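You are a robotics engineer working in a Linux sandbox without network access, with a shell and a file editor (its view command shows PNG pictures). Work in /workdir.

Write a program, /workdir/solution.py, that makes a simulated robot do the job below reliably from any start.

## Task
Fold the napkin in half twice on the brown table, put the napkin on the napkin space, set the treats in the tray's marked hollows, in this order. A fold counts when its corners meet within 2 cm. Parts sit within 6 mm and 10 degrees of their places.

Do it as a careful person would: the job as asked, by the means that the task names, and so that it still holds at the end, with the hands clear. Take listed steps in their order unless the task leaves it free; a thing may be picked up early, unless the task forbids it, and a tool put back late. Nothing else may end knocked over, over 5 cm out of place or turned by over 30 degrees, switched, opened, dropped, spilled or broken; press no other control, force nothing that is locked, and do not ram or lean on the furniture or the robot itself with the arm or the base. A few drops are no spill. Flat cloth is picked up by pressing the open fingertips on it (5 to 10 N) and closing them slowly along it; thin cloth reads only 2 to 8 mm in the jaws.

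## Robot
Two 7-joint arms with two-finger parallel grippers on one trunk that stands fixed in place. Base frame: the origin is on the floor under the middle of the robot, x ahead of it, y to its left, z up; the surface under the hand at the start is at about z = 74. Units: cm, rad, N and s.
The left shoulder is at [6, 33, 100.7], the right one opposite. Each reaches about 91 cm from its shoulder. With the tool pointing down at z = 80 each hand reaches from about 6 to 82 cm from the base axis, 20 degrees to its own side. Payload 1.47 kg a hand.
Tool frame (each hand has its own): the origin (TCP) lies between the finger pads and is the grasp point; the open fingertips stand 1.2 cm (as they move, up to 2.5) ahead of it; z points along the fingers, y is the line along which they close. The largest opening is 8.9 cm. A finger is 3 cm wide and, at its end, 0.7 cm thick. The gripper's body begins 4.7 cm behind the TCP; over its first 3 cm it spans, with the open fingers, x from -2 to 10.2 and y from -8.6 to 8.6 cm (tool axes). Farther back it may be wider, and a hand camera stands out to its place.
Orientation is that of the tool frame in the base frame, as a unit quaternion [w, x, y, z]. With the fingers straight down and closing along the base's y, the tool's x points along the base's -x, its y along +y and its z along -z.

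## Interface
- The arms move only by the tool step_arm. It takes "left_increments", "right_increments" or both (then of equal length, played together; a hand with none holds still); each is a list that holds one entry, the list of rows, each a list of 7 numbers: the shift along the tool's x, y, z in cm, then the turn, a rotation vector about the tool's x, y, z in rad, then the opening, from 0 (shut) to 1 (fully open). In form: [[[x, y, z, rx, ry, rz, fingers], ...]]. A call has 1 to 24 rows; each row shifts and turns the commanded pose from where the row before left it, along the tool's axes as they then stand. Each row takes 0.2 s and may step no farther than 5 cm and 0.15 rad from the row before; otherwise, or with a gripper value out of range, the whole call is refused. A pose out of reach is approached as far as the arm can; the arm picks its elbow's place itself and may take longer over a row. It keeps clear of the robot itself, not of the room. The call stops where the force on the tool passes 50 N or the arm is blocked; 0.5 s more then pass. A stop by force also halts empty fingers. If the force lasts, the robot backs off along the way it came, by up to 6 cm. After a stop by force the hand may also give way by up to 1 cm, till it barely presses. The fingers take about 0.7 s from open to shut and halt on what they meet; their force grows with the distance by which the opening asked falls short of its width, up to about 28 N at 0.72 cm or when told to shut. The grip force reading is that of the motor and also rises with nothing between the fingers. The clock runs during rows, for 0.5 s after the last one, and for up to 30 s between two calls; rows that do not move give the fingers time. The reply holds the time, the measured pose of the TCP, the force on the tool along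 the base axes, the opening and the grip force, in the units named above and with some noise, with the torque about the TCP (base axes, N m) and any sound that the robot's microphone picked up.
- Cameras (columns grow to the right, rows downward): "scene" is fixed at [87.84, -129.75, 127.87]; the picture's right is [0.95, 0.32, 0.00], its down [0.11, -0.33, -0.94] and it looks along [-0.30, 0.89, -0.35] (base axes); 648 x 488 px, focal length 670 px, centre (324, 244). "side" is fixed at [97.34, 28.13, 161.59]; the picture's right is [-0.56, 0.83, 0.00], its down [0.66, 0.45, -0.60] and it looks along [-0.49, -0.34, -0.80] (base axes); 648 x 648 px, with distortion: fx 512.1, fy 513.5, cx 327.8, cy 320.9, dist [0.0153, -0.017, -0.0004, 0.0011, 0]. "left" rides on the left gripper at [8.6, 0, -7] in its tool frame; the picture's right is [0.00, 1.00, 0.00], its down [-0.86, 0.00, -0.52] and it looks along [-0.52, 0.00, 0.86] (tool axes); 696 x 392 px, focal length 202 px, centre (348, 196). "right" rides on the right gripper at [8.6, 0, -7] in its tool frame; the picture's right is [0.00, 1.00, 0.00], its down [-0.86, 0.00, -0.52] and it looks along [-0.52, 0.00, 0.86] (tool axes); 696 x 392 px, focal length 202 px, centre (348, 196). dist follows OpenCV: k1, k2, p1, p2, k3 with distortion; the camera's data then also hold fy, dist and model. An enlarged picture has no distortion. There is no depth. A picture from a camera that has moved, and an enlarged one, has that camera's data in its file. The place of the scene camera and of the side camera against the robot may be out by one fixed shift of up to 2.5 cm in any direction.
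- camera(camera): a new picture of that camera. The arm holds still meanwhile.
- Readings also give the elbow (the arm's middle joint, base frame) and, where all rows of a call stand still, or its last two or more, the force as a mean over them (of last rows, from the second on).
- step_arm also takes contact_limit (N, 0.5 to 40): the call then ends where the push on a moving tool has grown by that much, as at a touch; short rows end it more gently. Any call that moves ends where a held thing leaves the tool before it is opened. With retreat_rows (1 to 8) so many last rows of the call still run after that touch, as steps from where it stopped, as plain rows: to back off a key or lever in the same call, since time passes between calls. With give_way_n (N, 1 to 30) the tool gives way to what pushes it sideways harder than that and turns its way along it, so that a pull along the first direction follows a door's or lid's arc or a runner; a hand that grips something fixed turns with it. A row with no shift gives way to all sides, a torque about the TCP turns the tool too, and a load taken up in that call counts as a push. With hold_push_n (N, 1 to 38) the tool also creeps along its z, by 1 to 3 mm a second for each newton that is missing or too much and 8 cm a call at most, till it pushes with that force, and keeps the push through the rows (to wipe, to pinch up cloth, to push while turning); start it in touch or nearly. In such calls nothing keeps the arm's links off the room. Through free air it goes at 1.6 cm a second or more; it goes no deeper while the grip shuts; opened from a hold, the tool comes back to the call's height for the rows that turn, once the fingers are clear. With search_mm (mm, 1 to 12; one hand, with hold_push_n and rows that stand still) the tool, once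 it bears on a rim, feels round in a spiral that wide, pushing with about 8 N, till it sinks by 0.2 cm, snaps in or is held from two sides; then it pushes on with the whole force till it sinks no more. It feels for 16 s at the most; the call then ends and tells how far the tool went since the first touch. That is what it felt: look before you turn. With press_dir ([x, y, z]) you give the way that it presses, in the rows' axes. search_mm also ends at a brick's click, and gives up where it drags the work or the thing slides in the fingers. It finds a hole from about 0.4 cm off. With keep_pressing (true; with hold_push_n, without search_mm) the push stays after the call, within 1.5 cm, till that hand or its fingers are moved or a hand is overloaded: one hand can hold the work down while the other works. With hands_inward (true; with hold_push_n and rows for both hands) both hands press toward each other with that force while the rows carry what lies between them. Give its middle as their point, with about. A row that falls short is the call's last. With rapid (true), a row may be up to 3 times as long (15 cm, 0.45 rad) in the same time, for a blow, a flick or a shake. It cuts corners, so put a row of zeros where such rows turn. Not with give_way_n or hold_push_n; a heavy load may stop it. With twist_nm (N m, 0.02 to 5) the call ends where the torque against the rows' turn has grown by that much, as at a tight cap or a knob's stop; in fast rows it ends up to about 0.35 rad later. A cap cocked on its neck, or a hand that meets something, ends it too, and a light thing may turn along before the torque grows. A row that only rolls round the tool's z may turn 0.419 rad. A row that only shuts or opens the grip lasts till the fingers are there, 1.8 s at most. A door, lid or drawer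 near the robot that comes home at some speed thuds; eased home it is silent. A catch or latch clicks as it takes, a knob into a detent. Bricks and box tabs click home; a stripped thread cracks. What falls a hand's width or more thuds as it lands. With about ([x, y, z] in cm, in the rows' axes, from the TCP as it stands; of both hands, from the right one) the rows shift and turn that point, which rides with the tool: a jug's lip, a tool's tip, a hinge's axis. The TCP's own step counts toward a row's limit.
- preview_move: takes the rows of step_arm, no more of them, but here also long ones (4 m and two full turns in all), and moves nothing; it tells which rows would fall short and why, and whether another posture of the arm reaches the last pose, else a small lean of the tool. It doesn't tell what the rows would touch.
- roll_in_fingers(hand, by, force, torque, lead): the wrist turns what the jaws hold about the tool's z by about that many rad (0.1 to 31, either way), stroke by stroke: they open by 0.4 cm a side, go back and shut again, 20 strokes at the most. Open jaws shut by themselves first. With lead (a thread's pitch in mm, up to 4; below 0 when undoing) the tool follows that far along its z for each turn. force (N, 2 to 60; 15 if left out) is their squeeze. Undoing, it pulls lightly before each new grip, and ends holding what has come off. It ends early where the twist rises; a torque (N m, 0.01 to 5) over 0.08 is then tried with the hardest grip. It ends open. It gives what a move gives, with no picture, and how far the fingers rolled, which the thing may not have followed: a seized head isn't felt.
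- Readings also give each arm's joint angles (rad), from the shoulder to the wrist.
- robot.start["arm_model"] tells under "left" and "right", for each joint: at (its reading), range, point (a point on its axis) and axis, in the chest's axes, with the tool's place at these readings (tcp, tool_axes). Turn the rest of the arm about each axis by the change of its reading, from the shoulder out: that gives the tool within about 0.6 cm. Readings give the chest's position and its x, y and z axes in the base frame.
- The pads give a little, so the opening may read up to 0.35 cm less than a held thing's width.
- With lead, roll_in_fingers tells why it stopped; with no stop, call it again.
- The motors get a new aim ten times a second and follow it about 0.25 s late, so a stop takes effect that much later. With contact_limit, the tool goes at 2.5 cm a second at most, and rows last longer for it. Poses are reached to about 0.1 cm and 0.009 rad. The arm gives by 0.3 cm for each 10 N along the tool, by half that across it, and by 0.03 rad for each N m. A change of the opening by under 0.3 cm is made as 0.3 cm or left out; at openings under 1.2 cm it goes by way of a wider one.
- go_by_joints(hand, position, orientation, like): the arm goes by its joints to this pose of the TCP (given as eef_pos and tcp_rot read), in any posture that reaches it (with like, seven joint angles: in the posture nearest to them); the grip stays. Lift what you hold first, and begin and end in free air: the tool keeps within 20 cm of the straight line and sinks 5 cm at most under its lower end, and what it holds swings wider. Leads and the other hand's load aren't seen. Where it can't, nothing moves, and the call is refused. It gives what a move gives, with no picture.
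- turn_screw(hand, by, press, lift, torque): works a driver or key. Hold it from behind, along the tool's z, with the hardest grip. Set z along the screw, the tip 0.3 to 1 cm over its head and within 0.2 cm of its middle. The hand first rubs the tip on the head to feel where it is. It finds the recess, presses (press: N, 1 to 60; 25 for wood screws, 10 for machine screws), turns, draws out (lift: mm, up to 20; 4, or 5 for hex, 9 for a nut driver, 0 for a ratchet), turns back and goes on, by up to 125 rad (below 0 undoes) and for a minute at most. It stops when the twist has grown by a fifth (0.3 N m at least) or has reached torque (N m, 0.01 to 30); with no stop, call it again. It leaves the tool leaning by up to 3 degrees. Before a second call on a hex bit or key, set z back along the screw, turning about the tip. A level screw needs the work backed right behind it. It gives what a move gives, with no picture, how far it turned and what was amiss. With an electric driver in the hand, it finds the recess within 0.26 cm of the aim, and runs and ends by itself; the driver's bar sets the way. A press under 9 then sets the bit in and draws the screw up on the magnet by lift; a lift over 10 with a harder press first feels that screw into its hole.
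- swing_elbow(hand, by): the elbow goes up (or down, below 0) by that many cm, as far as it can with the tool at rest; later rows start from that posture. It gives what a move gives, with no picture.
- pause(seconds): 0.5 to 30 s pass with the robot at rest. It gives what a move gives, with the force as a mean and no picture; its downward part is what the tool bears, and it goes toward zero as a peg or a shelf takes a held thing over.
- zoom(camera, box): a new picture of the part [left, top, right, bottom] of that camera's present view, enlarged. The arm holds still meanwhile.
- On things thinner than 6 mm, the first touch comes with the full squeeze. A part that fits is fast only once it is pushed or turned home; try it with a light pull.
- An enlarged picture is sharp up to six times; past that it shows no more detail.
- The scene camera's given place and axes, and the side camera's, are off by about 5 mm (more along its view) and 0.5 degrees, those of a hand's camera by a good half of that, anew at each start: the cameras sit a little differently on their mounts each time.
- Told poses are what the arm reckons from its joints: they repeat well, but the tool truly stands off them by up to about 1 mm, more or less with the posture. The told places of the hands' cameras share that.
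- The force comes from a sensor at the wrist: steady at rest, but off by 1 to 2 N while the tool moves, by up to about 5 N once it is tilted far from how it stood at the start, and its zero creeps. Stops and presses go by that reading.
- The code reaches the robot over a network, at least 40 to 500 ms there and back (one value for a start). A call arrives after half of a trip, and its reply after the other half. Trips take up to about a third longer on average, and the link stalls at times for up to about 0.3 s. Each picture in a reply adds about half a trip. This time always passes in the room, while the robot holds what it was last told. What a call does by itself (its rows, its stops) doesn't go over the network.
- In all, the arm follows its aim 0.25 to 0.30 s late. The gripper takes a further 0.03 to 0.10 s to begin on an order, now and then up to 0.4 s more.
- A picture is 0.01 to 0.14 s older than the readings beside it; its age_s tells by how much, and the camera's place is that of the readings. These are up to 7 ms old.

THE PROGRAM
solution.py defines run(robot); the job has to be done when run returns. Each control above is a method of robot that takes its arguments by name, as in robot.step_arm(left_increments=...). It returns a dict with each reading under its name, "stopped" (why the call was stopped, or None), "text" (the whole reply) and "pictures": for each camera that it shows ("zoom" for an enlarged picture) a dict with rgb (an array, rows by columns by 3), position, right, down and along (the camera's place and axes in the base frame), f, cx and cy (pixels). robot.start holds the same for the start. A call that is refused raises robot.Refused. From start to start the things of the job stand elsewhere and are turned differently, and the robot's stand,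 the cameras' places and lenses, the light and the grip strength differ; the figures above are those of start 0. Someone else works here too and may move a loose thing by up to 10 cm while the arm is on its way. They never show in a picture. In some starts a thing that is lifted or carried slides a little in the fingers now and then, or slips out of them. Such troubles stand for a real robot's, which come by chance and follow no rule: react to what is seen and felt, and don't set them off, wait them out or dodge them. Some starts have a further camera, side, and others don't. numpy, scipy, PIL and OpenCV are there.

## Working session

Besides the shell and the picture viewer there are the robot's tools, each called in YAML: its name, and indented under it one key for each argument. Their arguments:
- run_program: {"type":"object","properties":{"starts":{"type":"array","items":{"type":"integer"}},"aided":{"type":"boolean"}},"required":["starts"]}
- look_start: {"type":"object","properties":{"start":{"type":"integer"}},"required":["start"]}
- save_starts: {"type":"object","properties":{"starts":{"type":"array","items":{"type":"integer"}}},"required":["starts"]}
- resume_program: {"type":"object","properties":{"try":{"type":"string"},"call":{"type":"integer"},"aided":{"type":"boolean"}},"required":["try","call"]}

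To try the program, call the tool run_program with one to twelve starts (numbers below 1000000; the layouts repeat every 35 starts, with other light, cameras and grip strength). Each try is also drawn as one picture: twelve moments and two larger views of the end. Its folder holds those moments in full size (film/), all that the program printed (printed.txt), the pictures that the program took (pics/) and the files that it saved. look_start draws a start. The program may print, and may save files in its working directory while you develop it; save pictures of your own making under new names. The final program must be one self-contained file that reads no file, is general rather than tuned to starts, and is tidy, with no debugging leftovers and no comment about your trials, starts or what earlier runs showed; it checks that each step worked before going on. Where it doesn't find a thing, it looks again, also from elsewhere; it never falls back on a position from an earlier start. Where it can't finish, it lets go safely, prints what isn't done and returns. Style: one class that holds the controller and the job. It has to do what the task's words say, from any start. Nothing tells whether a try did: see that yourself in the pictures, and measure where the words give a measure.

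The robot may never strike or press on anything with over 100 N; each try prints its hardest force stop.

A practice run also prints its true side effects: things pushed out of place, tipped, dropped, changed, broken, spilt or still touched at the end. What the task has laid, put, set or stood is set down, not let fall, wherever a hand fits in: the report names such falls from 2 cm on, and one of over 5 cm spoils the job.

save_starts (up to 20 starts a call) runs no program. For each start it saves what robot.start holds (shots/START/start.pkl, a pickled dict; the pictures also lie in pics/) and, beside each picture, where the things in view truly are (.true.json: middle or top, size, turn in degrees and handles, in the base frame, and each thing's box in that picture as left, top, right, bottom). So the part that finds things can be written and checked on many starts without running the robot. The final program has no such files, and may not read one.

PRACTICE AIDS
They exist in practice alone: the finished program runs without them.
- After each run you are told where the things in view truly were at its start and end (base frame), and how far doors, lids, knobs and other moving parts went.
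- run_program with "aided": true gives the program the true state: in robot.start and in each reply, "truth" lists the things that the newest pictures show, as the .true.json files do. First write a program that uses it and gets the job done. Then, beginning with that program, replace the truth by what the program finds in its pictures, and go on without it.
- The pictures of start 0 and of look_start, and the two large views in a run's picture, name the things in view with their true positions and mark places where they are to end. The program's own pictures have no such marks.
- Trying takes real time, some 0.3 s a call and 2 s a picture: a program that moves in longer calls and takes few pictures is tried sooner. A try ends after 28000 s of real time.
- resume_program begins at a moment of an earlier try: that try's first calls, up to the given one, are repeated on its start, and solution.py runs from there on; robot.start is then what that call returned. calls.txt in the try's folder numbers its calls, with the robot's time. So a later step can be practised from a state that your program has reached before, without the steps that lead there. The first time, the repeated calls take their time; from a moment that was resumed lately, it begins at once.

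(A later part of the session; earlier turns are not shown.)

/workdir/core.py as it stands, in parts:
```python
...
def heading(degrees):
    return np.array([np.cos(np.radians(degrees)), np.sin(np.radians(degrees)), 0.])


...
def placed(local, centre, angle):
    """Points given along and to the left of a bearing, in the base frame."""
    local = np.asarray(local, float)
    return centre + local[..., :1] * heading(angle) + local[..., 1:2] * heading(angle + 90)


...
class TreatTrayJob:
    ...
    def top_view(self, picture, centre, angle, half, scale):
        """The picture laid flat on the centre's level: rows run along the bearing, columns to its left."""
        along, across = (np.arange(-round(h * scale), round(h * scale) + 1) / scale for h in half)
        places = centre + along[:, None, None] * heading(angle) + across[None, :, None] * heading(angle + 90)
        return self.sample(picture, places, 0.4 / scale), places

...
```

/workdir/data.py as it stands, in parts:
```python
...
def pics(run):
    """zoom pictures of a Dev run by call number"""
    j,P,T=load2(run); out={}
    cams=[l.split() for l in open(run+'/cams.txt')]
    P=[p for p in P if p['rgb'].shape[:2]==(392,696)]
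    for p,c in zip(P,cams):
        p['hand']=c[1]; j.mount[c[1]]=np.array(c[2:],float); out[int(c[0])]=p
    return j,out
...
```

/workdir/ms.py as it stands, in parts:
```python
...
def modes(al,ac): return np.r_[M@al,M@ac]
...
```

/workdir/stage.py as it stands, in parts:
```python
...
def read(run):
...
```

run_program:
  starts: [3780,3819,3855,3892,3953,3989,3990,4029,4065,4102,4163,4199]
  aided: true

```text
start 3780: the program ran to its end; ended at 123 s after 65 calls; force stops 0; side effects: eve napkin is still touched; picture: runs/070_start3780/film.png
truly, at the start (base frame, cm): napkin middle [50.6, 17.4, 74.2], its own corners [[34.8, 33.2, 74.0], [34.2, 2.1, 74.0], [66.2, 1.1, 74.1], [66.8, 33.1, 74.0]], 100% lying open; brown table top [66.0, -5.0, 74.0], turned -90.0 degrees; napkin space top [47.1, -22.0, 74.8], turned -94.0 degrees; wooden treat tray middle [46.5, -31.1, 74.9], turned -94.0 degrees; small milk bottle middle [65.7, -58.3, 79.2], turned 145.0 degrees; mince pie middle [78.3, -30.0, 75.4], turned -69.0 degrees; small orange middle [68.8, -30.3, 76.2], turned 134.0 degrees; small apple middle [78.0, -13.7, 76.4], turned -91.0 degrees; carrot middle [64.8, -11.9, 75.1], turned 25.0 degrees
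truly, at the end (base frame, cm): napkin middle [52.9, 10.7, 74.8], its own corners [[62.0, 6.2, 75.2], [62.1, 7.2, 74.8], [61.4, 6.2, 74.0], [61.2, 5.5, 75.3]], 19% lying open; brown table top [66.0, -5.0, 74.0], turned -90.0 degrees; napkin space top [47.1, -22.0, 74.8], turned -94.0 degrees; wooden treat tray middle [46.5, -31.1, 74.9], turned -94.0 degrees; small milk bottle middle [65.7, -58.3, 79.2], turned 145.0 degrees; mince pie middle [78.3, -30.0, 75.4], turned -69.0 degrees; small orange middle [68.8, -30.3, 76.2], turned 134.0 degrees; small apple middle [78.0, -13.7, 76.4], turned -91.0 degrees; carrot middle [64.8, -11.9, 75.1], turned 25.0 degrees; blue greeting card middle [92.0, 7.0, 79.3], turned -81.0 degrees
AB strip 0.3 square 2.0 real 733

start 3819: the program ran to its end; ended at 128 s after 66 calls; force stops 0; side effects: eve napkin is still touched; picture: runs/070_start3819/film.png
truly, at the start (base frame, cm): napkin middle [47.6, 19.6, 74.2], its own corners [[37.4, 39.5, 74.0], [27.4, 10.0, 74.0], [57.5, -0.6, 74.1], [67.8, 29.7, 74.0]], 100% lying open; brown table top [61.0, -5.0, 74.0], turned -90.0 degrees; napkin space top [41.6, -18.1, 74.8], turned -90.0 degrees; wooden treat tray middle [41.6, -27.2, 74.9], turned -90.0 degrees; small milk bottle middle [67.2, -25.6, 79.2], turned 177.0 degrees; mince pie middle [73.5, -44.6, 75.4], turned 123.0 degrees; small orange middle [60.3, -48.5, 76.2], turned 57.0 degrees; small apple middle [58.7, -37.7, 76.4], turned -168.0 degrees; carrot middle [69.2, -11.1, 75.1], turned 17.0 degrees
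truly, at the end (base frame, cm): napkin middle [53.4, 9.7, 74.6], its own corners [[61.9, 4.9, 75.1], [61.9, 4.6, 75.0], [62.0, 5.3, 74.6], [61.9, 5.8, 75.1]], 19% lying open; brown table top [61.0, -5.0, 74.0], turned -90.0 degrees; napkin space top [41.6, -18.1, 74.8], turned -90.0 degrees; wooden treat tray middle [41.6, -27.2, 74.9], turned -90.0 degrees; small milk bottle middle [67.2, -25.6, 79.2], turned 177.0 degrees; mince pie middle [73.5, -44.6, 75.4], turned 123.0 degrees; small orange middle [60.3, -48.5, 76.2], turned 57.0 degrees; small apple middle [58.7, -37.7, 76.4], turned -168.0 degrees; carrot middle [69.2, -11.1, 75.1], turned 17.0 degrees; blue greeting card middle [87.0, 7.0, 79.3], turned -81.0 degrees; green greeting card middle [87.0, 23.0, 79.3], turned -96.0 degrees
BC strip 0.4 square 1.2 real 722

start 3855: the program ran to its end; ended at 134 s after 68 calls; force stops 0; side effects: none; picture: runs/070_start3855/film.png
truly, at the start (base frame, cm): napkin middle [58.3, 21.1, 74.2], its own corners [[47.5, 40.7, 74.0], [38.4, 11.0, 74.0], [68.8, 1.2, 74.1], [78.2, 31.7, 74.0]], 100% lying open; brown table top [71.0, -5.0, 74.0], turned -90.0 degrees; napkin space top [52.2, -12.9, 74.8], turned -90.0 degrees; wooden treat tray middle [52.3, -22.0, 74.9], turned -90.0 degrees; small milk bottle middle [65.3, -48.9, 79.2], turned -101.0 degrees; mince pie middle [85.8, -33.3, 75.4], turned -131.0 degrees; small orange middle [77.8, -24.0, 76.2], turned -39.0 degrees; small apple middle [67.6, -60.7, 76.4], turned 44.0 degrees; carrot middle [68.9, -15.4, 75.1], turned -10.0 degrees
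truly, at the end (base frame, cm): napkin middle [56.5, 13.1, 74.6], its own corners [[65.9, 10.1, 74.9], [66.3, 10.7, 74.8], [66.1, 9.6, 74.3], [64.3, 10.4, 77.2]], 20% lying open; brown table top [71.0, -5.0, 74.0], turned -90.0 degrees; napkin space top [52.2, -12.9, 74.8], turned -90.0 degrees; wooden treat tray middle [52.3, -22.0, 74.9], turned -90.0 degrees; small milk bottle middle [65.3, -48.9, 79.2], turned -101.0 degrees; mince pie middle [85.8, -33.3, 75.4], turned -131.0 degrees; small orange middle [77.8, -24.0, 76.2], turned -39.0 degrees; small apple middle [67.6, -60.7, 76.4], turned 44.0 degrees; carrot middle [68.9, -15.4, 75.1], turned -10.0 degrees; blue greeting card middle [97.0, 7.0, 79.3], turned -81.0 degrees; green greeting card middle [97.0, 23.0, 79.3], turned -96.0 degrees
CA strip 0.5 square 3.5 real 734

start 3892: the program ran to its end; ended at 146 s after 61 calls; force stops 0; side effects: eve napkin is still touched; picture: runs/070_start3892/film.png
truly, at the start (base frame, cm): napkin middle [56.4, 20.9, 74.2], its own corners [[35.8, 29.6, 74.0], [47.0, 0.6, 74.0], [77.0, 11.8, 74.1], [65.4, 41.6, 74.0]], 100% lying open; brown table top [66.0, -5.0, 74.0], turned -90.0 degrees; napkin space top [44.4, -21.4, 74.8], turned -87.0 degrees; wooden treat tray middle [44.8, -30.5, 74.9], turned -87.0 degrees; small milk bottle middle [65.6, -55.0, 79.2], turned 137.0 degrees; mince pie middle [64.4, -28.0, 75.4], turned -146.0 degrees; small orange middle [66.1, -45.3, 76.2], turned 88.0 degrees; small apple middle [81.1, -13.1, 76.4], turned 45.0 degrees; carrot middle [69.7, -16.3, 75.1], turned -17.0 degrees
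truly, at the end (base frame, cm): napkin middle [50.0, 10.1, 74.6], its own corners [[59.3, 6.3, 74.3], [59.6, 7.1, 74.0], [59.5, 6.2, 74.0], [58.8, 5.6, 75.2]], 20% lying open; brown table top [66.0, -5.0, 74.0], turned -90.0 degrees; napkin space top [44.4, -21.4, 74.8], turned -87.0 degrees; wooden treat tray middle [44.8, -30.5, 74.9], turned -87.0 degrees; small milk bottle middle [65.6, -55.0, 79.2], turned 137.0 degrees; mince pie middle [64.4, -28.0, 75.4], turned -146.0 degrees; small orange middle [66.1, -45.3, 76.2], turned 88.0 degrees; small apple middle [81.1, -13.1, 76.4], turned 45.0 degrees; carrot middle [69.7, -16.3, 75.1], turned -17.0 degrees; blue greeting card middle [92.0, 7.0, 79.3], turned -81.0 degrees
EA strip 0.4 square 2.0 real 780

start 3953: the program ran to its end; ended at 123 s after 63 calls; force stops 0; side effects: none; picture: runs/070_start3953/film.png
truly, at the start (base frame, cm): napkin middle [40.2, 9.9, 74.2], its own corners [[23.2, 24.5, 74.0], [25.1, -6.6, 74.0], [57.0, -5.1, 74.1], [55.1, 26.8, 74.0]], 100% lying open; brown table top [56.0, -5.0, 74.0], turned -90.0 degrees; napkin space top [36.5, -25.0, 74.8], turned -90.0 degrees; wooden treat tray middle [36.4, -34.1, 74.9], turned -90.0 degrees; small milk bottle middle [60.2, -40.3, 79.2], turned -14.0 degrees; mince pie middle [66.6, -31.0, 75.4], turned 65.0 degrees; small orange middle [62.1, -51.8, 76.2], turned -74.0 degrees; small apple middle [55.7, -22.8, 76.4], turned 85.0 degrees; carrot middle [60.6, -9.1, 75.1], turned -14.0 degrees; blue greeting card middle [82.0, 7.0, 79.3], turned -81.0 degrees
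truly, at the end (base frame, cm): napkin middle [54.3, 10.7, 74.7], its own corners [[64.5, 8.7, 74.4], [64.1, 10.0, 74.0], [64.1, 9.1, 74.0], [63.9, 8.6, 75.1]], 21% lying open; brown table top [56.0, -5.0, 74.0], turned -90.0 degrees; napkin space top [36.5, -25.0, 74.8], turned -90.0 degrees; wooden treat tray middle [36.4, -34.1, 74.9], turned -90.0 degrees; small milk bottle middle [60.2, -40.3, 79.2], turned -14.0 degrees; mince pie middle [66.6, -31.0, 75.4], turned 65.0 degrees; small orange middle [62.1, -51.8, 76.2], turned -74.0 degrees; small apple middle [55.7, -22.8, 76.4], turned 85.0 degrees; carrot middle [60.6, -9.1, 75.1], turned -14.0 degrees; blue greeting card middle [82.0, 7.0, 79.3], turned -81.0 degrees; green greeting card middle [82.0, 23.0, 79.3], turned -96.0 degrees; red greeting card middle [82.0, 39.0, 79.3], turned -76.0 degrees
BE strip 0.3 square 1.8 real 653

start 3989: the program ran to its end; ended at 140 s after 69 calls; force stops 0; side effects: eve napkin is still touched; picture: runs/070_start3989/film.png
truly, at the start (base frame, cm): napkin middle [51.3, 14.0, 74.2], its own corners [[33.3, 27.2, 74.0], [37.5, -3.6, 74.0], [69.2, 0.3, 74.1], [64.9, 32.0, 74.0]], 100% lying open; brown table top [61.0, -10.0, 74.0], turned -90.0 degrees; napkin space top [41.1, -32.7, 74.8], turned -93.0 degrees; wooden treat tray middle [40.6, -41.9, 74.9], turned -93.0 degrees; small milk bottle middle [66.5, -55.1, 79.2], turned -174.0 degrees; mince pie middle [76.2, -25.4, 75.4], turned 138.0 degrees; small orange middle [58.7, -46.0, 76.2], turned -75.0 degrees; small apple middle [62.9, -26.7, 76.4], turned 93.0 degrees; carrot middle [68.2, -10.8, 75.1], turned 21.0 degrees
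truly, at the end (base frame, cm): napkin middle [54.6, 9.2, 74.7], its own corners [[63.6, 4.3, 75.5], [62.2, 4.6, 74.5], [62.0, 3.2, 74.3], [63.2, 4.3, 75.4]], 19% lying open; brown table top [61.0, -10.0, 74.0], turned -90.0 degrees; napkin space top [41.1, -32.7, 74.8], turned -93.0 degrees; wooden treat tray middle [40.6, -41.9, 74.9], turned -93.0 degrees; small milk bottle middle [66.5, -55.1, 79.2], turned -174.0 degrees; mince pie middle [76.2, -25.4, 75.4], turned 138.0 degrees; small orange middle [58.7, -46.0, 76.2], turned -75.0 degrees; small apple middle [62.9, -26.7, 76.4], turned 93.0 degrees; carrot middle [68.2, -10.8, 75.1], turned 21.0 degrees; blue greeting card middle [87.0, 2.0, 79.3], turned -81.0 degrees; green greeting card middle [87.0, 18.0, 79.3], turned -96.0 degrees
DC strip 0.3 square 2.3 real 794

start 3990: the program ran to its end; ended at 130 s after 63 calls; force stops 0; side effects: none; picture: runs/070_start3990/film.png
truly, at the start (base frame, cm): napkin middle [50.6, 17.4, 74.2], its own corners [[34.8, 33.2, 74.0], [34.2, 2.1, 74.0], [66.2, 1.1, 74.1], [66.8, 33.1, 74.0]], 100% lying open; brown table top [66.0, -5.0, 74.0], turned -90.0 degrees; napkin space top [47.1, -22.0, 74.8], turned -94.0 degrees; wooden treat tray middle [46.5, -31.1, 74.9], turned -94.0 degrees; small milk bottle middle [65.7, -58.3, 79.2], turned 145.0 degrees; mince pie middle [78.3, -30.0, 75.4], turned -69.0 degrees; small orange middle [68.8, -30.3, 76.2], turned 134.0 degrees; small apple middle [78.0, -13.7, 76.4], turned -91.0 degrees; carrot middle [64.8, -11.9, 75.1], turned 25.0 degrees
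truly, at the end (base frame, cm): napkin middle [54.7, 11.8, 74.6], its own corners [[64.0, 7.9, 75.2], [64.2, 7.5, 74.0], [63.7, 7.4, 74.0], [63.4, 7.0, 75.3]], 21% lying open; brown table top [66.0, -5.0, 74.0], turned -90.0 degrees; napkin space top [47.1, -22.0, 74.8], turned -94.0 degrees; wooden treat tray middle [46.5, -31.1, 74.9], turned -94.0 degrees; small milk bottle middle [65.7, -58.3, 79.2], turned 145.0 degrees; mince pie middle [78.3, -30.0, 75.4], turned -69.0 degrees; small orange middle [68.8, -30.3, 76.2], turned 134.0 degrees; small apple middle [78.0, -13.7, 76.4], turned -91.0 degrees; carrot middle [64.8, -11.9, 75.1], turned 25.0 degrees; blue greeting card middle [92.0, 7.0, 79.3], turned -81.0 degrees; green greeting card middle [92.0, 23.0, 79.3], turned -96.0 degrees
BA strip 1.0 square 1.6 real 678

start 4029: the program ran to its end; ended at 138 s after 64 calls; force stops 0; side effects: eve napkin is still touched; picture: runs/070_start4029/film.png
truly, at the start (base frame, cm): napkin middle [47.6, 19.6, 74.2], its own corners [[37.3, 39.5, 74.0], [27.4, 10.0, 74.0], [57.5, -0.6, 74.1], [67.8, 29.7, 74.0]], 100% lying open; brown table top [61.0, -5.0, 74.0], turned -90.0 degrees; napkin space top [41.6, -18.1, 74.8], turned -90.0 degrees; wooden treat tray middle [41.6, -27.2, 74.9], turned -90.0 degrees; small milk bottle middle [67.2, -25.6, 79.2], turned 177.0 degrees; mince pie middle [73.5, -44.5, 75.4], turned 123.0 degrees; small orange middle [60.3, -48.5, 76.2], turned 57.0 degrees; small apple middle [58.7, -37.7, 76.4], turned -168.0 degrees; carrot middle [69.2, -11.0, 75.1], turned 17.0 degrees
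truly, at the end (base frame, cm): napkin middle [52.6, 11.2, 74.6], its own corners [[61.9, 7.7, 74.1], [61.8, 7.6, 74.0], [61.3, 7.2, 74.0], [61.7, 7.7, 74.3]], 18% lying open; brown table top [61.0, -5.0, 74.0], turned -90.0 degrees; napkin space top [41.6, -18.1, 74.8], turned -90.0 degrees; wooden treat tray middle [41.6, -27.2, 74.9], turned -90.0 degrees; small milk bottle middle [67.2, -25.6, 79.2], turned 177.0 degrees; mince pie middle [73.5, -44.5, 75.4], turned 123.0 degrees; small orange middle [60.3, -48.5, 76.2], turned 57.0 degrees; small apple middle [58.7, -37.7, 76.4], turned -168.0 degrees; carrot middle [69.2, -11.0, 75.1], turned 17.0 degrees; blue greeting card middle [87.0, 7.0, 79.3], turned -81.0 degrees; green greeting card middle [87.0, 23.0, 79.3], turned -96.0 degrees
ED strip 0.5 square 0.8 real 777

start 4065: the program ran to its end; ended at 149 s after 70 calls; force stops 0; side effects: eve napkin is still touched; picture: runs/070_start4065/film.png
truly, at the start (base frame, cm): napkin middle [58.3, 21.1, 74.2], its own corners [[47.5, 40.7, 74.0], [38.4, 11.0, 74.0], [68.8, 1.2, 74.1], [78.2, 31.7, 74.0]], 100% lying open; brown table top [71.0, -5.0, 74.0], turned -90.0 degrees; napkin space top [52.2, -12.9, 74.8], turned -90.0 degrees; wooden treat tray middle [52.3, -22.0, 74.9], turned -90.0 degrees; small milk bottle middle [65.3, -48.9, 79.2], turned -101.0 degrees; mince pie middle [85.8, -33.3, 75.4], turned -131.0 degrees; small orange middle [77.8, -24.0, 76.2], turned -39.0 degrees; small apple middle [67.6, -60.7, 76.4], turned 44.0 degrees; carrot middle [68.9, -15.4, 75.1], turned -10.0 degrees
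truly, at the end (base frame, cm): napkin middle [50.1, 9.7, 75.0], its own corners [[57.9, 4.0, 75.3], [58.5, 5.1, 76.4], [57.9, 4.3, 75.3], [57.8, 4.8, 75.4]], 16% lying open; brown table top [71.0, -5.0, 74.0], turned -90.0 degrees; napkin space top [52.2, -12.9, 74.8], turned -90.0 degrees; wooden treat tray middle [52.3, -22.0, 74.9], turned -90.0 degrees; small milk bottle middle [65.3, -48.9, 79.2], turned -101.0 degrees; mince pie middle [85.8, -33.3, 75.4], turned -131.0 degrees; small orange middle [77.8, -24.0, 76.2], turned -39.0 degrees; small apple middle [67.6, -60.7, 76.4], turned 44.0 degrees; carrot middle [68.9, -15.4, 75.1], turned -10.0 degrees
AD strip 0.4 square 1.7 real 784

start 4102: the program ran to its end; ended at 142 s after 69 calls; force stops 0; side effects: none; picture: runs/070_start4102/film.png
truly, at the start (base frame, cm): napkin middle [56.4, 20.9, 74.2], its own corners [[35.8, 29.6, 74.0], [47.0, 0.6, 74.0], [77.0, 11.8, 74.1], [65.4, 41.6, 74.0]], 100% lying open; brown table top [66.0, -5.0, 74.0], turned -90.0 degrees; napkin space top [44.4, -21.4, 74.8], turned -87.0 degrees; wooden treat tray middle [44.8, -30.5, 74.9], turned -87.0 degrees; small milk bottle middle [65.6, -55.0, 79.2], turned 137.0 degrees; mince pie middle [64.4, -28.0, 75.4], turned -146.0 degrees; small orange middle [66.1, -45.3, 76.2], turned 88.0 degrees; small apple middle [81.1, -13.1, 76.4], turned 45.0 degrees; carrot middle [69.7, -16.3, 75.1], turned -17.0 degrees
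truly, at the end (base frame, cm): napkin middle [53.6, 11.7, 74.5], its own corners [[62.5, 7.3, 75.2], [62.6, 7.6, 74.6], [62.4, 6.7, 74.6], [61.8, 6.5, 75.3]], 19% lying open; brown table top [66.0, -5.0, 74.0], turned -90.0 degrees; napkin space top [44.4, -21.4, 74.8], turned -87.0 degrees; wooden treat tray middle [44.8, -30.5, 74.9], turned -87.0 degrees; small milk bottle middle [65.6, -55.0, 79.2], turned 137.0 degrees; mince pie middle [64.4, -28.0, 75.4], turned -146.0 degrees; small orange middle [66.1, -45.3, 76.2], turned 88.0 degrees; small apple middle [81.1, -13.1, 76.4], turned 45.0 degrees; carrot middle [69.7, -16.3, 75.1], turned -17.0 degrees; blue greeting card middle [92.0, 7.0, 79.3], turned -81.0 degrees
CB strip 0.5 square 1.5 real 781

start 4163: the program ran to its end; ended at 127 s after 66 calls; force stops 0; side effects: eve napkin is still touched; picture: runs/070_start4163/film.png
truly, at the start (base frame, cm): napkin middle [40.2, 9.9, 74.2], its own corners [[23.2, 24.5, 74.0], [25.1, -6.6, 74.0], [57.0, -5.1, 74.1], [55.1, 26.8, 74.0]], 100% lying open; brown table top [56.0, -5.0, 74.0], turned -90.0 degrees; napkin space top [36.5, -25.0, 74.8], turned -90.0 degrees; wooden treat tray middle [36.4, -34.1, 74.9], turned -90.0 degrees; small milk bottle middle [60.2, -40.3, 79.2], turned -14.0 degrees; mince pie middle [66.6, -31.0, 75.4], turned 65.0 degrees; small orange middle [62.1, -51.8, 76.2], turned -74.0 degrees; small apple middle [55.7, -22.8, 76.4], turned 85.0 degrees; carrot middle [60.6, -9.1, 75.1], turned -14.0 degrees; blue greeting card middle [82.0, 7.0, 79.3], turned -81.0 degrees; green greeting card middle [82.0, 23.0, 79.3], turned -96.0 degrees
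truly, at the end (base frame, cm): napkin middle [49.7, 9.3, 74.8], its own corners [[58.1, 4.4, 74.4], [58.3, 4.5, 74.4], [57.6, 4.5, 74.0], [58.5, 5.4, 74.5]], 17% lying open; brown table top [56.0, -5.0, 74.0], turned -90.0 degrees; napkin space top [36.5, -25.0, 74.8], turned -90.0 degrees; wooden treat tray middle [36.4, -34.1, 74.9], turned -90.0 degrees; small milk bottle middle [60.2, -40.3, 79.2], turned -14.0 degrees; mince pie middle [66.6, -31.0, 75.4], turned 65.0 degrees; small orange middle [62.1, -51.8, 76.2], turned -74.0 degrees; small apple middle [55.7, -22.8, 76.4], turned 85.0 degrees; carrot middle [60.6, -9.1, 75.1], turned -14.0 degrees; blue greeting card middle [82.0, 7.0, 79.3], turned -81.0 degrees; green greeting card middle [82.0, 23.0, 79.3], turned -96.0 degrees
AE strip 0.2 square 1.3 real 687

start 4199: the program ran to its end; ended at 140 s after 67 calls; force stops 0; side effects: eve napkin is still touched; picture: runs/070_start4199/film.png
truly, at the start (base frame, cm): napkin middle [51.3, 14.0, 74.2], its own corners [[33.3, 27.2, 74.0], [37.5, -3.6, 74.0], [69.2, 0.3, 74.1], [64.9, 32.0, 74.0]], 100% lying open; brown table top [61.0, -10.0, 74.0], turned -90.0 degrees; napkin space top [41.1, -32.7, 74.8], turned -93.0 degrees; wooden treat tray middle [40.6, -41.8, 74.9], turned -93.0 degrees; small milk bottle middle [66.5, -55.1, 79.2], turned -174.0 degrees; mince pie middle [76.2, -25.4, 75.4], turned 138.0 degrees; small orange middle [58.7, -45.9, 76.2], turned -75.0 degrees; small apple middle [62.9, -26.7, 76.4], turned 93.0 degrees; carrot middle [68.2, -10.8, 75.1], turned 21.0 degrees
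truly, at the end (base frame, cm): napkin middle [53.5, 11.0, 74.6], its own corners [[62.5, 7.4, 74.7], [62.6, 6.6, 74.4], [62.2, 5.2, 74.6], [62.1, 7.1, 75.0]], 20% lying open; brown table top [61.0, -10.0, 74.0], turned -90.0 degrees; napkin space top [41.1, -32.7, 74.8], turned -93.0 degrees; wooden treat tray middle [40.6, -41.8, 74.9], turned -93.0 degrees; small milk bottle middle [66.5, -55.1, 79.2], turned -174.0 degrees; mince pie middle [76.2, -25.4, 75.4], turned 138.0 degrees; small orange middle [58.7, -45.9, 76.2], turned -75.0 degrees; small apple middle [62.9, -26.7, 76.4], turned 93.0 degrees; carrot middle [68.2, -10.8, 75.1], turned 21.0 degrees; blue greeting card middle [87.0, 2.0, 79.3], turned -81.0 degrees; green greeting card middle [87.0, 18.0, 79.3], turned -96.0 degrees
DB strip 0.2 square 2.2 real 826
```

```bash
cd /workdir && cat > rl.py <<'EOF'
import sys,glob,re,numpy as np
from ms import modes
for r in sorted(glob.glob(f'runs/{sys.argv[1]}*')):
    t=open(r+'/log.txt').read(); print(r[5:],re.findall(r' VAR (.*)',t)[0],re.findall(r'pinch \(\(left ([\d.]+)\) \(right ([\d.]+)\)\)',t)[-1])
    for tag,g,al,ac,z in re.findall(r'OFF (\S+) gap ([\d.]+) along \[(.*?)\] across \[(.*?)\] z \[(.*?)\]',t):
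        al,ac,z=(np.array(x.split(),float) for x in(al,ac,z))
        if tag=='pinched': al=-np.abs(al)
        if tag=='hang': al=z
        print('  %-8s'%tag,modes(al,ac),'mean %.1f %.1f'%(al.mean(),ac.mean()),z if z.max()>.6 and tag!='hang' else '')
EOF
python rl.py 070
```

```text
070_start3780 AB ('0.23', '0.21')
  pinched  [ 1.65 -0.40 -0.30 -0.25 -0.20  0.10] mean -12.1 7.7 
  hang     [ 1.10 -1.40 -0.40 -0.30 -0.80  0.40] mean 2.0 7.3 
  base     [-0.05 -0.80 -1.10 -0.30 -0.60 -0.20] mean -11.7 7.8 
  A-12     [ 0.05 -0.90 -1.20  0.15 -0.50 -0.40] mean -11.2 7.8 [ 0.90  0.90  0.00  0.90]
  A+12     [-0.85 -0.70 -1.20  0.50 -0.60 -0.80] mean -16.6 6.8 
  B-12     [ 0.25 -0.90 -1.40  0.55 -0.50 -0.80] mean -14.9 7.7 
  B+12     [ 0.20 -1.00 -1.40  0.70 -0.50 -0.90] mean -13.9 7.6 
  free     [ 0.25 -1.00 -1.10  0.85 -0.50 -0.80] mean -13.7 7.7 [ 0.40  0.00  0.00  0.70]
070_start3819 BC ('0.32', '0.24')
  pinched  [ 1.20  0.00  0.00  0.10 -0.40  0.00] mean -12.0 7.7 
  hang     [ 1.45 -0.40 -0.10  0.25 -0.30  0.60] mean 2.4 7.6 
  base     [ 0.20  0.00  0.00  0.05  0.00  0.90] mean -11.3 7.6 
  B+12     [ 0.40 -0.10 -0.10  0.30 -0.10  0.90] mean -11.4 7.4 
  B-12     [-0.85  0.60 -0.50  0.00  0.20  1.00] mean -11.3 7.8 
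  C+4      [ 0.30 -0.60  0.00  0.30  0.00  1.00] mean -13.8 6.9 
  C-4      [-0.05  0.40  0.70  0.20  0.80  1.20] mean -14.1 8.9 
  free     [-0.05  0.10  0.60  0.15  0.50  1.00] mean -12.8 9.2 [ 0.60  0.50  0.10  0.70]
070_start3855 CA ('0.25', '0.22')
  pinched  [ 1.00 -0.20  0.00 -0.70 -0.30  0.10] mean -12.1 7.6 
  hang     [ 1.50 -0.70 -0.30 -0.15 -0.60  0.10] mean 2.4 7.6 
  base     [-0.15  0.00 -0.30 -0.30 -0.20 -0.40] mean -11.6 7.6 
  C-4      [ 0.15 -0.20 -0.50 -0.15 -0.30 -0.40] mean -14.6 9.4 
  C+4      [ 0.50 -0.20  0.00  0.00  0.60 -0.40] mean -10.8 8.7 [ 0.50  0.30  0.00  1.10]
  A-12     [ 0.40  0.00 -0.20 -0.30  0.90 -0.70] mean -10.4 7.0 [ 1.30  0.50  0.00  1.40]
  A+12     [ 0.25  0.10 -0.60 -0.35  1.50 -0.80] mean -17.9 6.8 
  free     [ 0.90 -1.30 -0.50 -0.50  0.80 -1.00] mean -17.4 6.7 [ 0.90  0.80  0.30  3.20]
070_start3892 EA ('0.28', '0.28')
  pinched  [ 1.10  0.10 -0.10 -0.35 -0.20 -0.10] mean -12.1 7.7 
  hang     [ 1.30 -0.20  0.00  0.05 -0.30 -0.40] mean 2.1 7.2 
  base     [ 0.35  0.30 -0.20 -0.30 -0.10 -0.30] mean -11.8 7.7 
  E+15     [ 0.20  0.20 -0.20 -0.25 -0.20 -0.30] mean -11.9 7.4 
  E-15     [ 0.75 -0.10 -0.20  0.30 -0.30 -0.30] mean -10.3 9.4 
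  A+12     [-0.60 -0.30 -0.70  0.45 -0.40 -0.50] mean -17.8 6.6 
  A-12     [ 0.80 -0.90 -0.30  0.80 -0.60 -0.60] mean -10.6 7.5 
  free     [ 0.85 -0.80 -0.30  0.70 -0.50 -0.50] mean -10.6 7.5 [ 0.20  0.00  0.00  1.20]
070_start3953 BE ('0.24', '0.21')
  pinched  [ 0.30 -0.30 -0.10 -0.60  0.00  0.40] mean -11.7 8.4 
  hang     [ 0.75 -0.60 -0.10 -0.25  0.10  1.00] mean 2.4 7.9 
  base     [-0.50 -0.10 -0.30 -0.30  0.20  0.00] mean -11.5 8.0 
  B-12     [-0.45 -0.10 -0.40 -0.25  0.20 -0.10] mean -11.2 8.2 
  B+12     [-0.10 -0.30 -0.50  0.25  0.20 -0.10] mean -11.6 7.6 
  E-15     [ 0.30  0.30 -0.30  1.05  0.30  0.00] mean -10.1 9.1 
  E+15     [ 0.15 -0.20 -0.50  0.95  0.50 -0.60] mean -17.0 5.9 
  free     [ 0.15 -0.30 -0.40  1.00  0.40 -0.60] mean -16.9 5.9 
070_start3989 DC ('0.28', '0.24')
  pinched  [ 0.75 -0.20 -0.10 -0.90 -0.20  0.20] mean -12.1 7.8 
  hang     [ 0.60 -0.90 -0.90 -0.60 -0.40 -0.20] mean 2.5 8.1 
  base     [-0.20 -0.40 -1.00 -0.55 -0.30 -0.40] mean -11.8 7.8 
  D+1      [ 0.25 -0.30 -0.80 -0.20  0.00 -0.20] mean -14.3 9.6 
  D-1      [-1.70  0.00 -0.60  0.20  0.00 -1.00] mean -14.9 6.6 
  C+4      [-0.95 -0.30 -0.60  0.60 -0.10 -0.90] mean -13.9 6.8 
  C-4      [-1.40 -0.50 -0.90  0.35 -0.20 -1.10] mean -14.0 10.3 
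  free     [-1.30 -0.50 -0.70  0.25  0.00 -1.30] mean -13.8 10.1 [ 1.50  0.50  0.30  1.40]
070_start3990 BA ('0.26', '0.19')
  pinched  [ 0.40 -0.10  0.30 -0.70 -0.70  0.50] mean -11.8 7.9 
  hang     [ 0.65 -0.40  0.10 -0.20 -0.70  1.30] mean 2.4 7.5 
  base     [-0.35 -0.10 -0.40 -0.55 -0.60  0.70] mean -11.6 7.7 
  B-12     [-0.55 -0.10 -0.40 -0.75 -0.60  0.50] mean -11.4 7.8 
  B+12     [-0.15 -0.10 -0.20 -0.45 -0.60  0.70] mean -11.7 7.5 
  A-12     [-0.40 -0.20 -0.20 -0.30 -0.40  0.60] mean -15.1 7.3 
  A+12     [-0.05 -0.70 -0.80 -0.10 -0.70  0.30] mean -16.3 7.4 
  free     [-0.20 -0.70 -0.90 -0.10 -0.80  0.20] mean -16.2 7.3 [ 0.50  0.00  0.00  0.80]
070_start4029 ED ('0.28', '0.20')
  pinched  [ 1.45 -0.10  0.00  0.15 -0.40  0.30] mean -12.1 7.6 
  hang     [ 1.45 -0.40 -0.10  0.25 -0.60  0.10] mean 2.3 7.7 
  base     [-0.20  0.10 -0.10 -0.25 -0.50  0.40] mean -11.6 7.8 
  E+15     [-0.25 -0.10  0.00 -0.25 -0.40  0.30] mean -11.5 7.6 
  E-15     [ 0.00 -0.10  0.10  0.05 -0.20  0.30] mean -10.1 9.5 
  D+1      [-0.50 -0.20 -0.40 -0.40  0.10  0.10] mean -13.1 8.9 
  D-1      [-0.80 -0.30 -0.70 -0.25 -0.30 -0.40] mean -14.1 6.3 
  free     [-0.80 -0.20 -0.60 -0.10 -0.20 -0.20] mean -14.0 6.4 
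070_start4065 AD ('0.19', '0.27')
  pinched  [ 1.50  0.40 -0.40 -0.15  0.30  0.20] mean -11.6 9.2 
  hang     [ 1.40  0.00 -0.80 -0.35  0.20  0.50] mean 2.6 8.9 
  base     [ 0.40  0.60 -1.20 -0.05  0.50 -0.20] mean -11.4 8.7 
  A-12     [ 0.45  0.20 -1.10  0.20  0.20  0.00] mean -10.7 8.4 
  A+12     [ 0.55  0.00 -1.10  0.00  0.60 -0.40] mean -13.7 7.7 [ 0.80  1.30  0.70  0.90]
  D-1      [ 0.50  0.30 -1.10  0.15  0.90 -0.20] mean -10.8 7.6 [ 1.00  1.80  1.00  1.20]
  D+1      [ 0.55  0.10 -0.80  0.30  0.90 -0.70] mean -10.6 8.5 [ 1.30  2.50  1.30  1.50]
  free     [ 0.50  0.10 -0.90  0.20  0.80 -0.60] mean -10.7 8.5 [ 1.30  2.40  1.30  1.40]
070_start4102 CB ('0.33', '0.35')
  pinched  [ 0.80 -0.30 -0.10 -0.25 -0.30  0.20] mean -11.8 7.8 
  hang     [ 0.85 -0.70 -0.20 -0.50 -0.50 -0.10] mean 2.2 7.8 
  base     [ 0.35 -0.50 -0.20 -0.45 -0.40 -0.30] mean -12.0 7.5 
  C+4      [ 0.65 -0.60 -0.10  0.05 -0.50 -0.20] mean -15.0 7.0 
  C-4      [-1.40 -0.40 -1.00 -1.00 -0.20 -0.80] mean -14.0 9.9 
  B+12     [ 0.25 -0.90 -0.40  0.15 -0.70 -0.60] mean -14.4 7.3 
  B-12     [ 0.25 -0.70 -0.40  0.10 -0.60 -0.80] mean -14.6 7.3 
  free     [ 0.20 -0.70 -0.50  0.20 -0.50 -0.50] mean -14.2 7.6 [ 1.00  0.70  0.70  1.20]
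070_start4163 AE ('0.33', '0.24')
  pinched  [ 1.10  0.30  0.10 -0.45  0.00  0.10] mean -11.8 8.1 
  hang     [ 1.20 -0.10  0.30  0.50 -0.10  1.50] mean 2.5 7.8 
  base     [-0.30  0.20  0.00  0.00  0.10  1.10] mean -11.4 7.9 
  A-12     [-0.30  0.50 -0.10  0.50  0.10  1.10] mean -10.8 8.1 
  A+12     [-0.15  0.20 -0.30  0.65  0.00  0.70] mean -18.1 6.3 
  E-15     [ 0.05  0.50  0.00  0.20  0.50  0.50] mean -10.0 8.9 
  E+15     [ 0.00  0.60 -0.40  0.15  0.60  0.30] mean -8.8 8.3 
  free     [-0.15  0.80 -0.50  0.15  0.60  0.30] mean -8.9 8.3 
070_start4199 DB ('0.27', '0.20')
  pinched  [ 0.10  0.10 -0.10 -1.15  0.00 -0.10] mean -11.8 8.0 
  hang     [ 0.60 -0.30 -0.10 -0.70 -0.20 -0.20] mean 2.0 8.0 
  base     [-0.35 -0.10 -0.60 -0.90 -0.30 -0.70] mean -11.6 7.5 
  D+1      [-0.25 -1.10 -0.40 -0.60 -0.50 -0.50] mean -13.8 9.6 
  D-1      [ 0.25 -1.00 -0.50 -0.10 -0.80 -0.60] mean -14.4 7.0 
  B+12     [ 0.20 -0.50 -0.50 -0.45 -0.40 -0.70] mean -13.3 8.4 
  B-12     [-0.30 -0.30 -0.70 -1.25 -0.20 -1.10] mean -14.4 7.7 
  free     [-0.55 -0.40 -0.90 -1.25 -0.40 -1.10] mean -14.2 7.8 
```

```bash
cd /workdir; grep -v "tray\|sits" runs/068_start2748/log.txt | sed -n 1,28p | cut -c1-260; cat > aimck.py <<'EOF'
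import sys,glob,re,numpy as np,data,pickle
from core import *
from ms import modes
def nums(s): return np.array(s.split(),float)
def line(j,p,c,a,half=1.6):
    v,pl=j.top_view(p,c,a,(1.2,half),20)
    w=np.nanmean(v[...,2],axis=1); w=ndimage.gaussian_filter1d(w,2); i=int(np.argmax(w[3:-3]))+3
    return (i+.5*(w[i-1]-w[i+1])/(w[i-1]-2*w[i]+w[i+1]))/20-1.2
R=[]
for pre in sys.argv[1:]:
  for r in sorted(glob.glob(f'runs/{pre}*')):
    t=open(r+'/log.txt').read()
    if len(re.findall(' pinch ',t))!=2: continue
    C=re.findall(r'CLOTH (\S+) gap ([\d.]+) along \[(.*?)\] across \[(.*?)\] z \[(.*?)\] top (\S+) .*? at \[(.*?)\] (\S+)',t)
    st=[c for c in C if c[0]=='strip']; sq=[c for c in C if c[0]=='square']
    if not sq: continue
    st,sq=st[-1],sq[0]; m,a=nums(st[6]),float(st[7]); al,ac=nums(st[2]),nums(st[3])
    M=re.findall(r'(\d+)\|\d+ mark (\S+) \(\[(.*?)\] \[(.*?)\]\)',t)[-2:]
    j,P=data.pics(r); B=np.c_[heading(a),heading(a+90)]
    d={}; 
    for n,h,seen,off in M:
        d[h]=nums(off)@B; p=P[int(n)]
        d[h+'line']=[line(j,p,placed((0,x),m,a),a) for x in(-5.4,-1.6,2,5.1)]
    ang=np.degrees(np.arctan2(ac[2]-ac[3],al[2]-al[3])); mid=(al[2]+al[3])/2
    tru={h:mid-np.tan(np.radians(ang))*(x-(ac[2]+ac[3])/2) for h,x in(('left',-5.4),('right',5.1))}
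    md=modes(nums(sq[2]),nums(sq[3])); plan=nums(re.findall(r' plan \S+ \[(.*)\]',t)[-1])
    R.append(dict(r=r,d=d,ang=ang,tru=tru,md=md,st=(al,ac),plan=plan,a=a,top=float(st[5])))
    print(r[5:8],r[-4:],'ang %5.1f'%ang,'aim',np.array([d['left'][0],d['right'][0]]),'tru',np.array([tru['left'],tru['right']]),'L',np.array(d['leftline']),'R',np.array(d['rightline']),'| %5.2f %5.2f'%(md[0],md[3]))
pickle.dump(R,open('aimck.pkl','wb'))
EOF
python aimck.py 065 066 067 068
```

```text
0|0 VAR 18
4|8 napkin (32.00 32.00) 0.87 [42.91 30.7  74.  ] 195
33|59 fetch right [57.7   1.34 75.1 ] [ 9.85 -1.74  0.  ] 14.14 0.00
41|77 plan 1.28 [ 45.39  30.15 115.17  17.98] 96
46|86 napkin (32.00 32.00) 0.59 [42.68 30.14 74.  ] 195
46|86 mark left ([39.32 42.33 74.  ] [-0.27 -0.74  0.  ])
47|86 napkin (32.00 32.00) 0.65 [42.46 30.33 74.  ] 195
47|86 mark right ([45.79 18.09 74.  ] [-0.43 -0.25  0.  ])
49|97 pinch ((left 0.17) (right 0.17))
59|119 napkin (32.00 16.00) 0.85 [47.69 25.13 74.  ] 205.17
59|119 expected-off [0.06 0.22] 0.00
60|119 CLOTH strip gap 0.44 along [-15.8  16.   15.9 -16.1] across [7.9 7.5 7.9 7.8] z [74.  74.  74.1 74. ] top 75.80 open 0.49 ctr [-0.   0.5  0.2] at [47.69 25.13 74.  ] 205.17
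60|119 plan 0.30 [ 49.05  14.77 199.11  21.34] 152
65|131 napkin (32.00 16.00) 0.75 [47.92 25.11 74.  ] 205.17
65|131 mark left ([47.24 26.58 74.  ] [0.23 0.   0.  ])
66|131 napkin (32.00 16.00) 0.82 [47.74 25.29 74.  ] 205.17
66|131 mark right ([49.87 20.77 74.  ] [ 0.14 -0.02  0.  ])
69|145 pinch ((left 0.29) (right 0.23))
70|150 SHORT {'left': array([-0.1,  0.1, -0.3]), 'right': array([ 0. , -0.2, -0.8])} time_s: 150.2 | left_eef_pos: [65.03, 26.45, 90.22] | left_tcp_rot: [0.207, 0.581, 0.778, 0.118] | left_ft_force: [0.0, -0.5, -0.2] | left_torque: [0.02, -0.03, -0.03] | left_
79|168 napkin (16.00 16.00) 0.78 [52.59 15.65 74.  ] 195.11
79|168 expected-off [-0.29  0.33] -4.00
80|168 CLOTH square gap 1.50 along [-8.  -8.5 -8.1 -8. ] across [8.  6.6 7.2 8. ] z [74. 74. 74. 74.] top 76.00 open 0.23 ctr [-0.5  0.5  0.4] at [52.59 15.65 74.  ] 195.11
82|172 slide left 1.24 [58.59 15.3  74.  ] [-23.39  12.99   0.  ] 79.74
96|204 napkin (16.00 16.00) 0.78 [33.97 22.4  74.  ] 274.85
96|204 expected-off [0.06 0.18] 0.00
97|204 CLOTH square gap 1.68 along [-7.9 -8.5 -8.1 -7.8] across [7.9 6.6 7.2 8.1] z [74.  74.  74.  74.1] top 75.50 open 0.23 ctr [-0.6  0.4  0.3] at [33.97 22.4  74.  ] 274.85
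101|214 scoop 0.20
106|224 napkin (16.00 16.00) 0.62 [37.24 -9.63 75.  ] 262.85
065 2417 ang   0.2 aim [ 0.45 -0.04] tru [ 0.19  0.16] L [ 0.54  0.46  0.40  0.35] R [ 0.12  0.05 -0.03 -0.05] |  0.40  0.55
065 2421 ang   0.5 aim [-0.09 -0.04] tru [-0.02 -0.12] L [-0.05 -0.08 -0.09 -0.12] R [ 0.00  0.01 -0.02 -0.04] | -0.05  0.30
065 2424 ang   0.2 aim [ 0.09 -0.07] tru [ 0.14  0.11] L [ 0.13  0.09  0.05  0.03] R [-0.03 -0.07 -0.08 -0.07] | -0.45  0.05
065 2425 ang  -0.5 aim [ 0.06 -0.04] tru [-0.13 -0.03] L [ 0.06  0.07  0.08  0.07] R [-0.14 -0.09 -0.07 -0.06] | -0.30  0.25
065 2426 ang  -0.7 aim [ 0.33  0.09] tru [ 0.08  0.22] L [ 0.29  0.33  0.36  0.39] R [ 0.01  0.04  0.06  0.10] |  0.05  0.20
065 2427 ang  -0.9 aim [-0.07  0.05] tru [-0.10  0.06] L [-0.13 -0.08  0.01  0.06] R [-0.17 -0.08 -0.01  0.05] | -0.10  1.20
065 2430 ang  -0.5 aim [ 0.24  0.06] tru [ 0.03  0.12] L [ 0.17  0.24  0.24  0.26] R [-0.02  0.04  0.04  0.06] | -0.50  1.35
065 2439 ang  -0.4 aim [-0.16 -0.03] tru [-0.03  0.03] L [-0.12 -0.17 -0.16 -0.13] R [-0.06 -0.12 -0.08 -0.03] |  0.00  0.05
065 2441 ang  -0.4 aim [ 0.22  0.07] tru [ 0.02  0.08] L [ 0.19  0.20  0.21  0.21] R [-0.00  0.01  0.03  0.06] | -0.40 -0.45
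065 2442 ang   0.2 aim [ 0.24  0.02] tru [ 0.19  0.16] L [ 0.24  0.24  0.24  0.24] R [ 0.02  0.01  0.01  0.02] | -0.45  0.30
066 2520 ang   0.4 aim [-0.16 -0.25] tru [-0.12 -0.18] L [-0.11 -0.17 -0.20 -0.23] R [-0.18 -0.24 -0.23 -0.26] |  0.45  0.45
066 2529 ang   0.4 aim [-0.23 -0.12] tru [-0.07 -0.13] L [-0.15 -0.23 -0.26 -0.29] R [-0.05 -0.10 -0.11 -0.13] |  0.10  0.30
066 2533 ang  -0.4 aim [-0.11  0.00] tru [ 0.02  0.08] L [-0.07 -0.07 -0.01 -0.01] R [-0.10 -0.04  0.00  0.00] | -0.30  0.15
066 2559 ang  -0.2 aim [ 0.13 -0.06] tru [-0.09 -0.06] L [ 0.13  0.12  0.14  0.14] R [-0.10 -0.12 -0.09 -0.07] |  0.15 -0.40
066 2570 ang   0.4 aim [-0.32 -0.07] tru [-0.07 -0.13] L [-0.45 -0.33 -0.31 -0.33] R [-0.08 -0.03 -0.04 -0.07] |  0.30  0.40
066 2577 ang  -0.9 aim [ 0.27  0.11] tru [-0.01  0.16] L [ 0.19  0.28  0.34  0.40] R [-0.04  0.05  0.06  0.12] | -0.95 -0.80
066 2597 ang   0.4 aim [-0.06 -0.07] tru [-0.17 -0.23] L [-0.05 -0.06 -0.05 -0.07] R [-0.12 -0.10 -0.08 -0.07] | -0.40 -0.15
066 2602 ang   0.4 aim [-0.13 -0.01] tru [-0.07 -0.13] L [-0.17 -0.13 -0.12 -0.09] R [-0.12 -0.06 -0.04 -0.01] | -0.60 -0.65
066 2618 ang   0.0 aim [ 0.10 -0.02] tru [ 0.05  0.05] L [ 0.15  0.10  0.11  0.12] R [-0.01 -0.03 -0.03 -0.02] | -0.20  0.10
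066 2628 ang  -0.2 aim [ 0.40  0.19] tru [ 0.26  0.29] L [ 0.38  0.39  0.41  0.43] R [ 0.12  0.14  0.18  0.18] |  0.00  0.75
066 2649 ang   0.4 aim [-0.03  0.03] tru [ 0.03 -0.03] L [ 0.01 -0.02 -0.05 -0.08] R [ 0.03  0.04  0.03  0.02] | -0.40  0.10
066 2654 ang   0.2 aim [ 0.05  0.04] tru [ 0.19  0.16] L [ 0.06  0.06  0.06  0.06] R [ 0.04  0.03  0.05  0.05] | -0.35 -0.30
067 2660 ang   0.7 aim [-0.02 -0.02] tru [ 0.22  0.08] L [-0.02 -0.01 -0.06 -0.12] R [ 0.09  0.08  0.00 -0.02] |  0.15 -0.25
067 2664 ang  -0.4 aim [-0.19  0.01] tru [-0.08 -0.02] L [-0.14 -0.18 -0.14 -0.13] R [-0.00 -0.02 -0.00  0.01] |  0.20  0.10
067 2669 ang   0.0 aim [-0.04 -0.05] tru [-0.05 -0.05] L [-0.02 -0.03 -0.05 -0.07] R [-0.02 -0.01 -0.04 -0.05] | -0.55 -0.35
067 2675 ang   0.0 aim [-0.40 -0.22] tru [-0.25 -0.25] L [-0.39 -0.40 -0.44 -0.46] R [-0.19 -0.19 -0.21 -0.22] | -0.25  0.10
067 2681 ang  -0.7 aim [ 0.12  0.08] tru [ 0.04  0.17] L [ 0.11  0.13  0.17  0.20] R [-0.01  0.02  0.07  0.09] | -0.15  0.30
067 2682 ang   0.4 aim [-0.23 -0.05] tru [-0.07 -0.13] L [-0.24 -0.21 -0.26 -0.28] R [-0.06 -0.03 -0.06 -0.06] | -0.20  0.35
067 2698 ang   0.5 aim [-0.14  0.03] tru [-0.03 -0.12] L [-0.15 -0.14 -0.13 -0.11] R [-0.05 -0.01 -0.00  0.01] | -0.25 -0.20
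067 2704 ang   0.5 aim [ 0.00  0.09] tru [ 0.17  0.07] L [ 0.01  0.02 -0.01 -0.03] R [ 0.17  0.16  0.13  0.09] | -0.85 -0.75
067 2708 ang  -0.2 aim [-0.06  0.07] tru [-0.09 -0.06] L [-0.11 -0.06 -0.06 -0.08] R [ 0.10  0.09  0.09  0.08] | -0.35 -0.10
067 2710 ang  -0.4 aim [ 0.09  0.04] tru [-0.03  0.03] L [ 0.10  0.11  0.07  0.06] R [ 0.07  0.05  0.03  0.03] | -0.30  0.30
067 2714 ang  -0.5 aim [-0.01  0.03] tru [-0.02  0.08] L [-0.04  0.00  0.04  0.07] R [-0.11 -0.06 -0.01  0.01] | -0.10  0.30
067 2715 ang   0.0 aim [-0.09 -0.06] tru [-0.15 -0.15] L [-0.08 -0.09 -0.09 -0.10] R [-0.06 -0.04 -0.03 -0.06] | -0.05  0.00
068 2736 ang   0.5 aim [-0.17  0.02] tru [ 0.12  0.02] L [-0.14 -0.16 -0.16 -0.17] R [-0.03 -0.00  0.02  0.01] | -0.20 -0.15
068 2738 ang  -0.4 aim [-0.02  0.10] tru [-0.08 -0.02] L [-0.00 -0.04  0.01  0.03] R [ 0.01  0.01  0.07  0.09] |  0.20 -0.05
068 2740 ang   0.0 aim [-0.06 -0.10] tru [-0.25 -0.25] L [-0.03 -0.06 -0.06 -0.05] R [-0.04 -0.09 -0.09 -0.10] | -0.15  0.20
068 2742 ang  -0.4 aim [ 0.20  0.02] tru [ 0.07  0.13] L [ 0.17  0.18  0.18  0.18] R [-0.06 -0.03 -0.00  0.02] | -0.60 -0.40
068 2745 ang   0.0 aim [ 0.07 -0.06] tru [-0.15 -0.15] L [ 0.05  0.06  0.02  0.02] R [-0.03 -0.04 -0.05 -0.06] |  0.10  0.25
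068 2748 ang   0.2 aim [-0.21 -0.12] tru [-0.06 -0.09] L [-0.12 -0.20 -0.22 -0.25] R [-0.04 -0.12 -0.11 -0.12] |  0.30  1.10
068 2750 ang   0.0 aim [ 0.17  0.09] tru [ 0.25  0.25] L [ 0.17  0.17  0.19  0.19] R [ 0.10  0.10  0.10  0.10] | -0.15 -0.05
068 2754 ang   0.0 aim [-0.10 -0.05] tru [-0.15 -0.15] L [-0.09 -0.10 -0.12 -0.11] R [ 0.02 -0.01 -0.05 -0.07] | -0.85  0.05
068 2755 ang  -0.4 aim [ 0.12 -0.03] tru [ 0.07  0.13] L [ 0.11  0.12  0.12  0.10] R [-0.08 -0.02 -0.04 -0.03] | -0.65 -0.10
068 2756 ang   0.2 aim [ 0.05  0.06] tru [-0.01 -0.04] L [ 0.02  0.05  0.05  0.06] R [ 0.00  0.03  0.04  0.04] | -0.20 -0.65
068 2757 ang   0.5 aim [-0.10 -0.04] tru [ 0.07 -0.02] L [-0.08 -0.09 -0.14 -0.21] R [ 0.01  0.01 -0.01 -0.05] | -0.10  0.95
068 2760 ang  -0.7 aim [ 0.25  0.09] tru [ 0.09  0.22] L [ 0.25  0.25  0.27  0.31] R [-0.00  0.00  0.03  0.09] |  0.45  0.35
```

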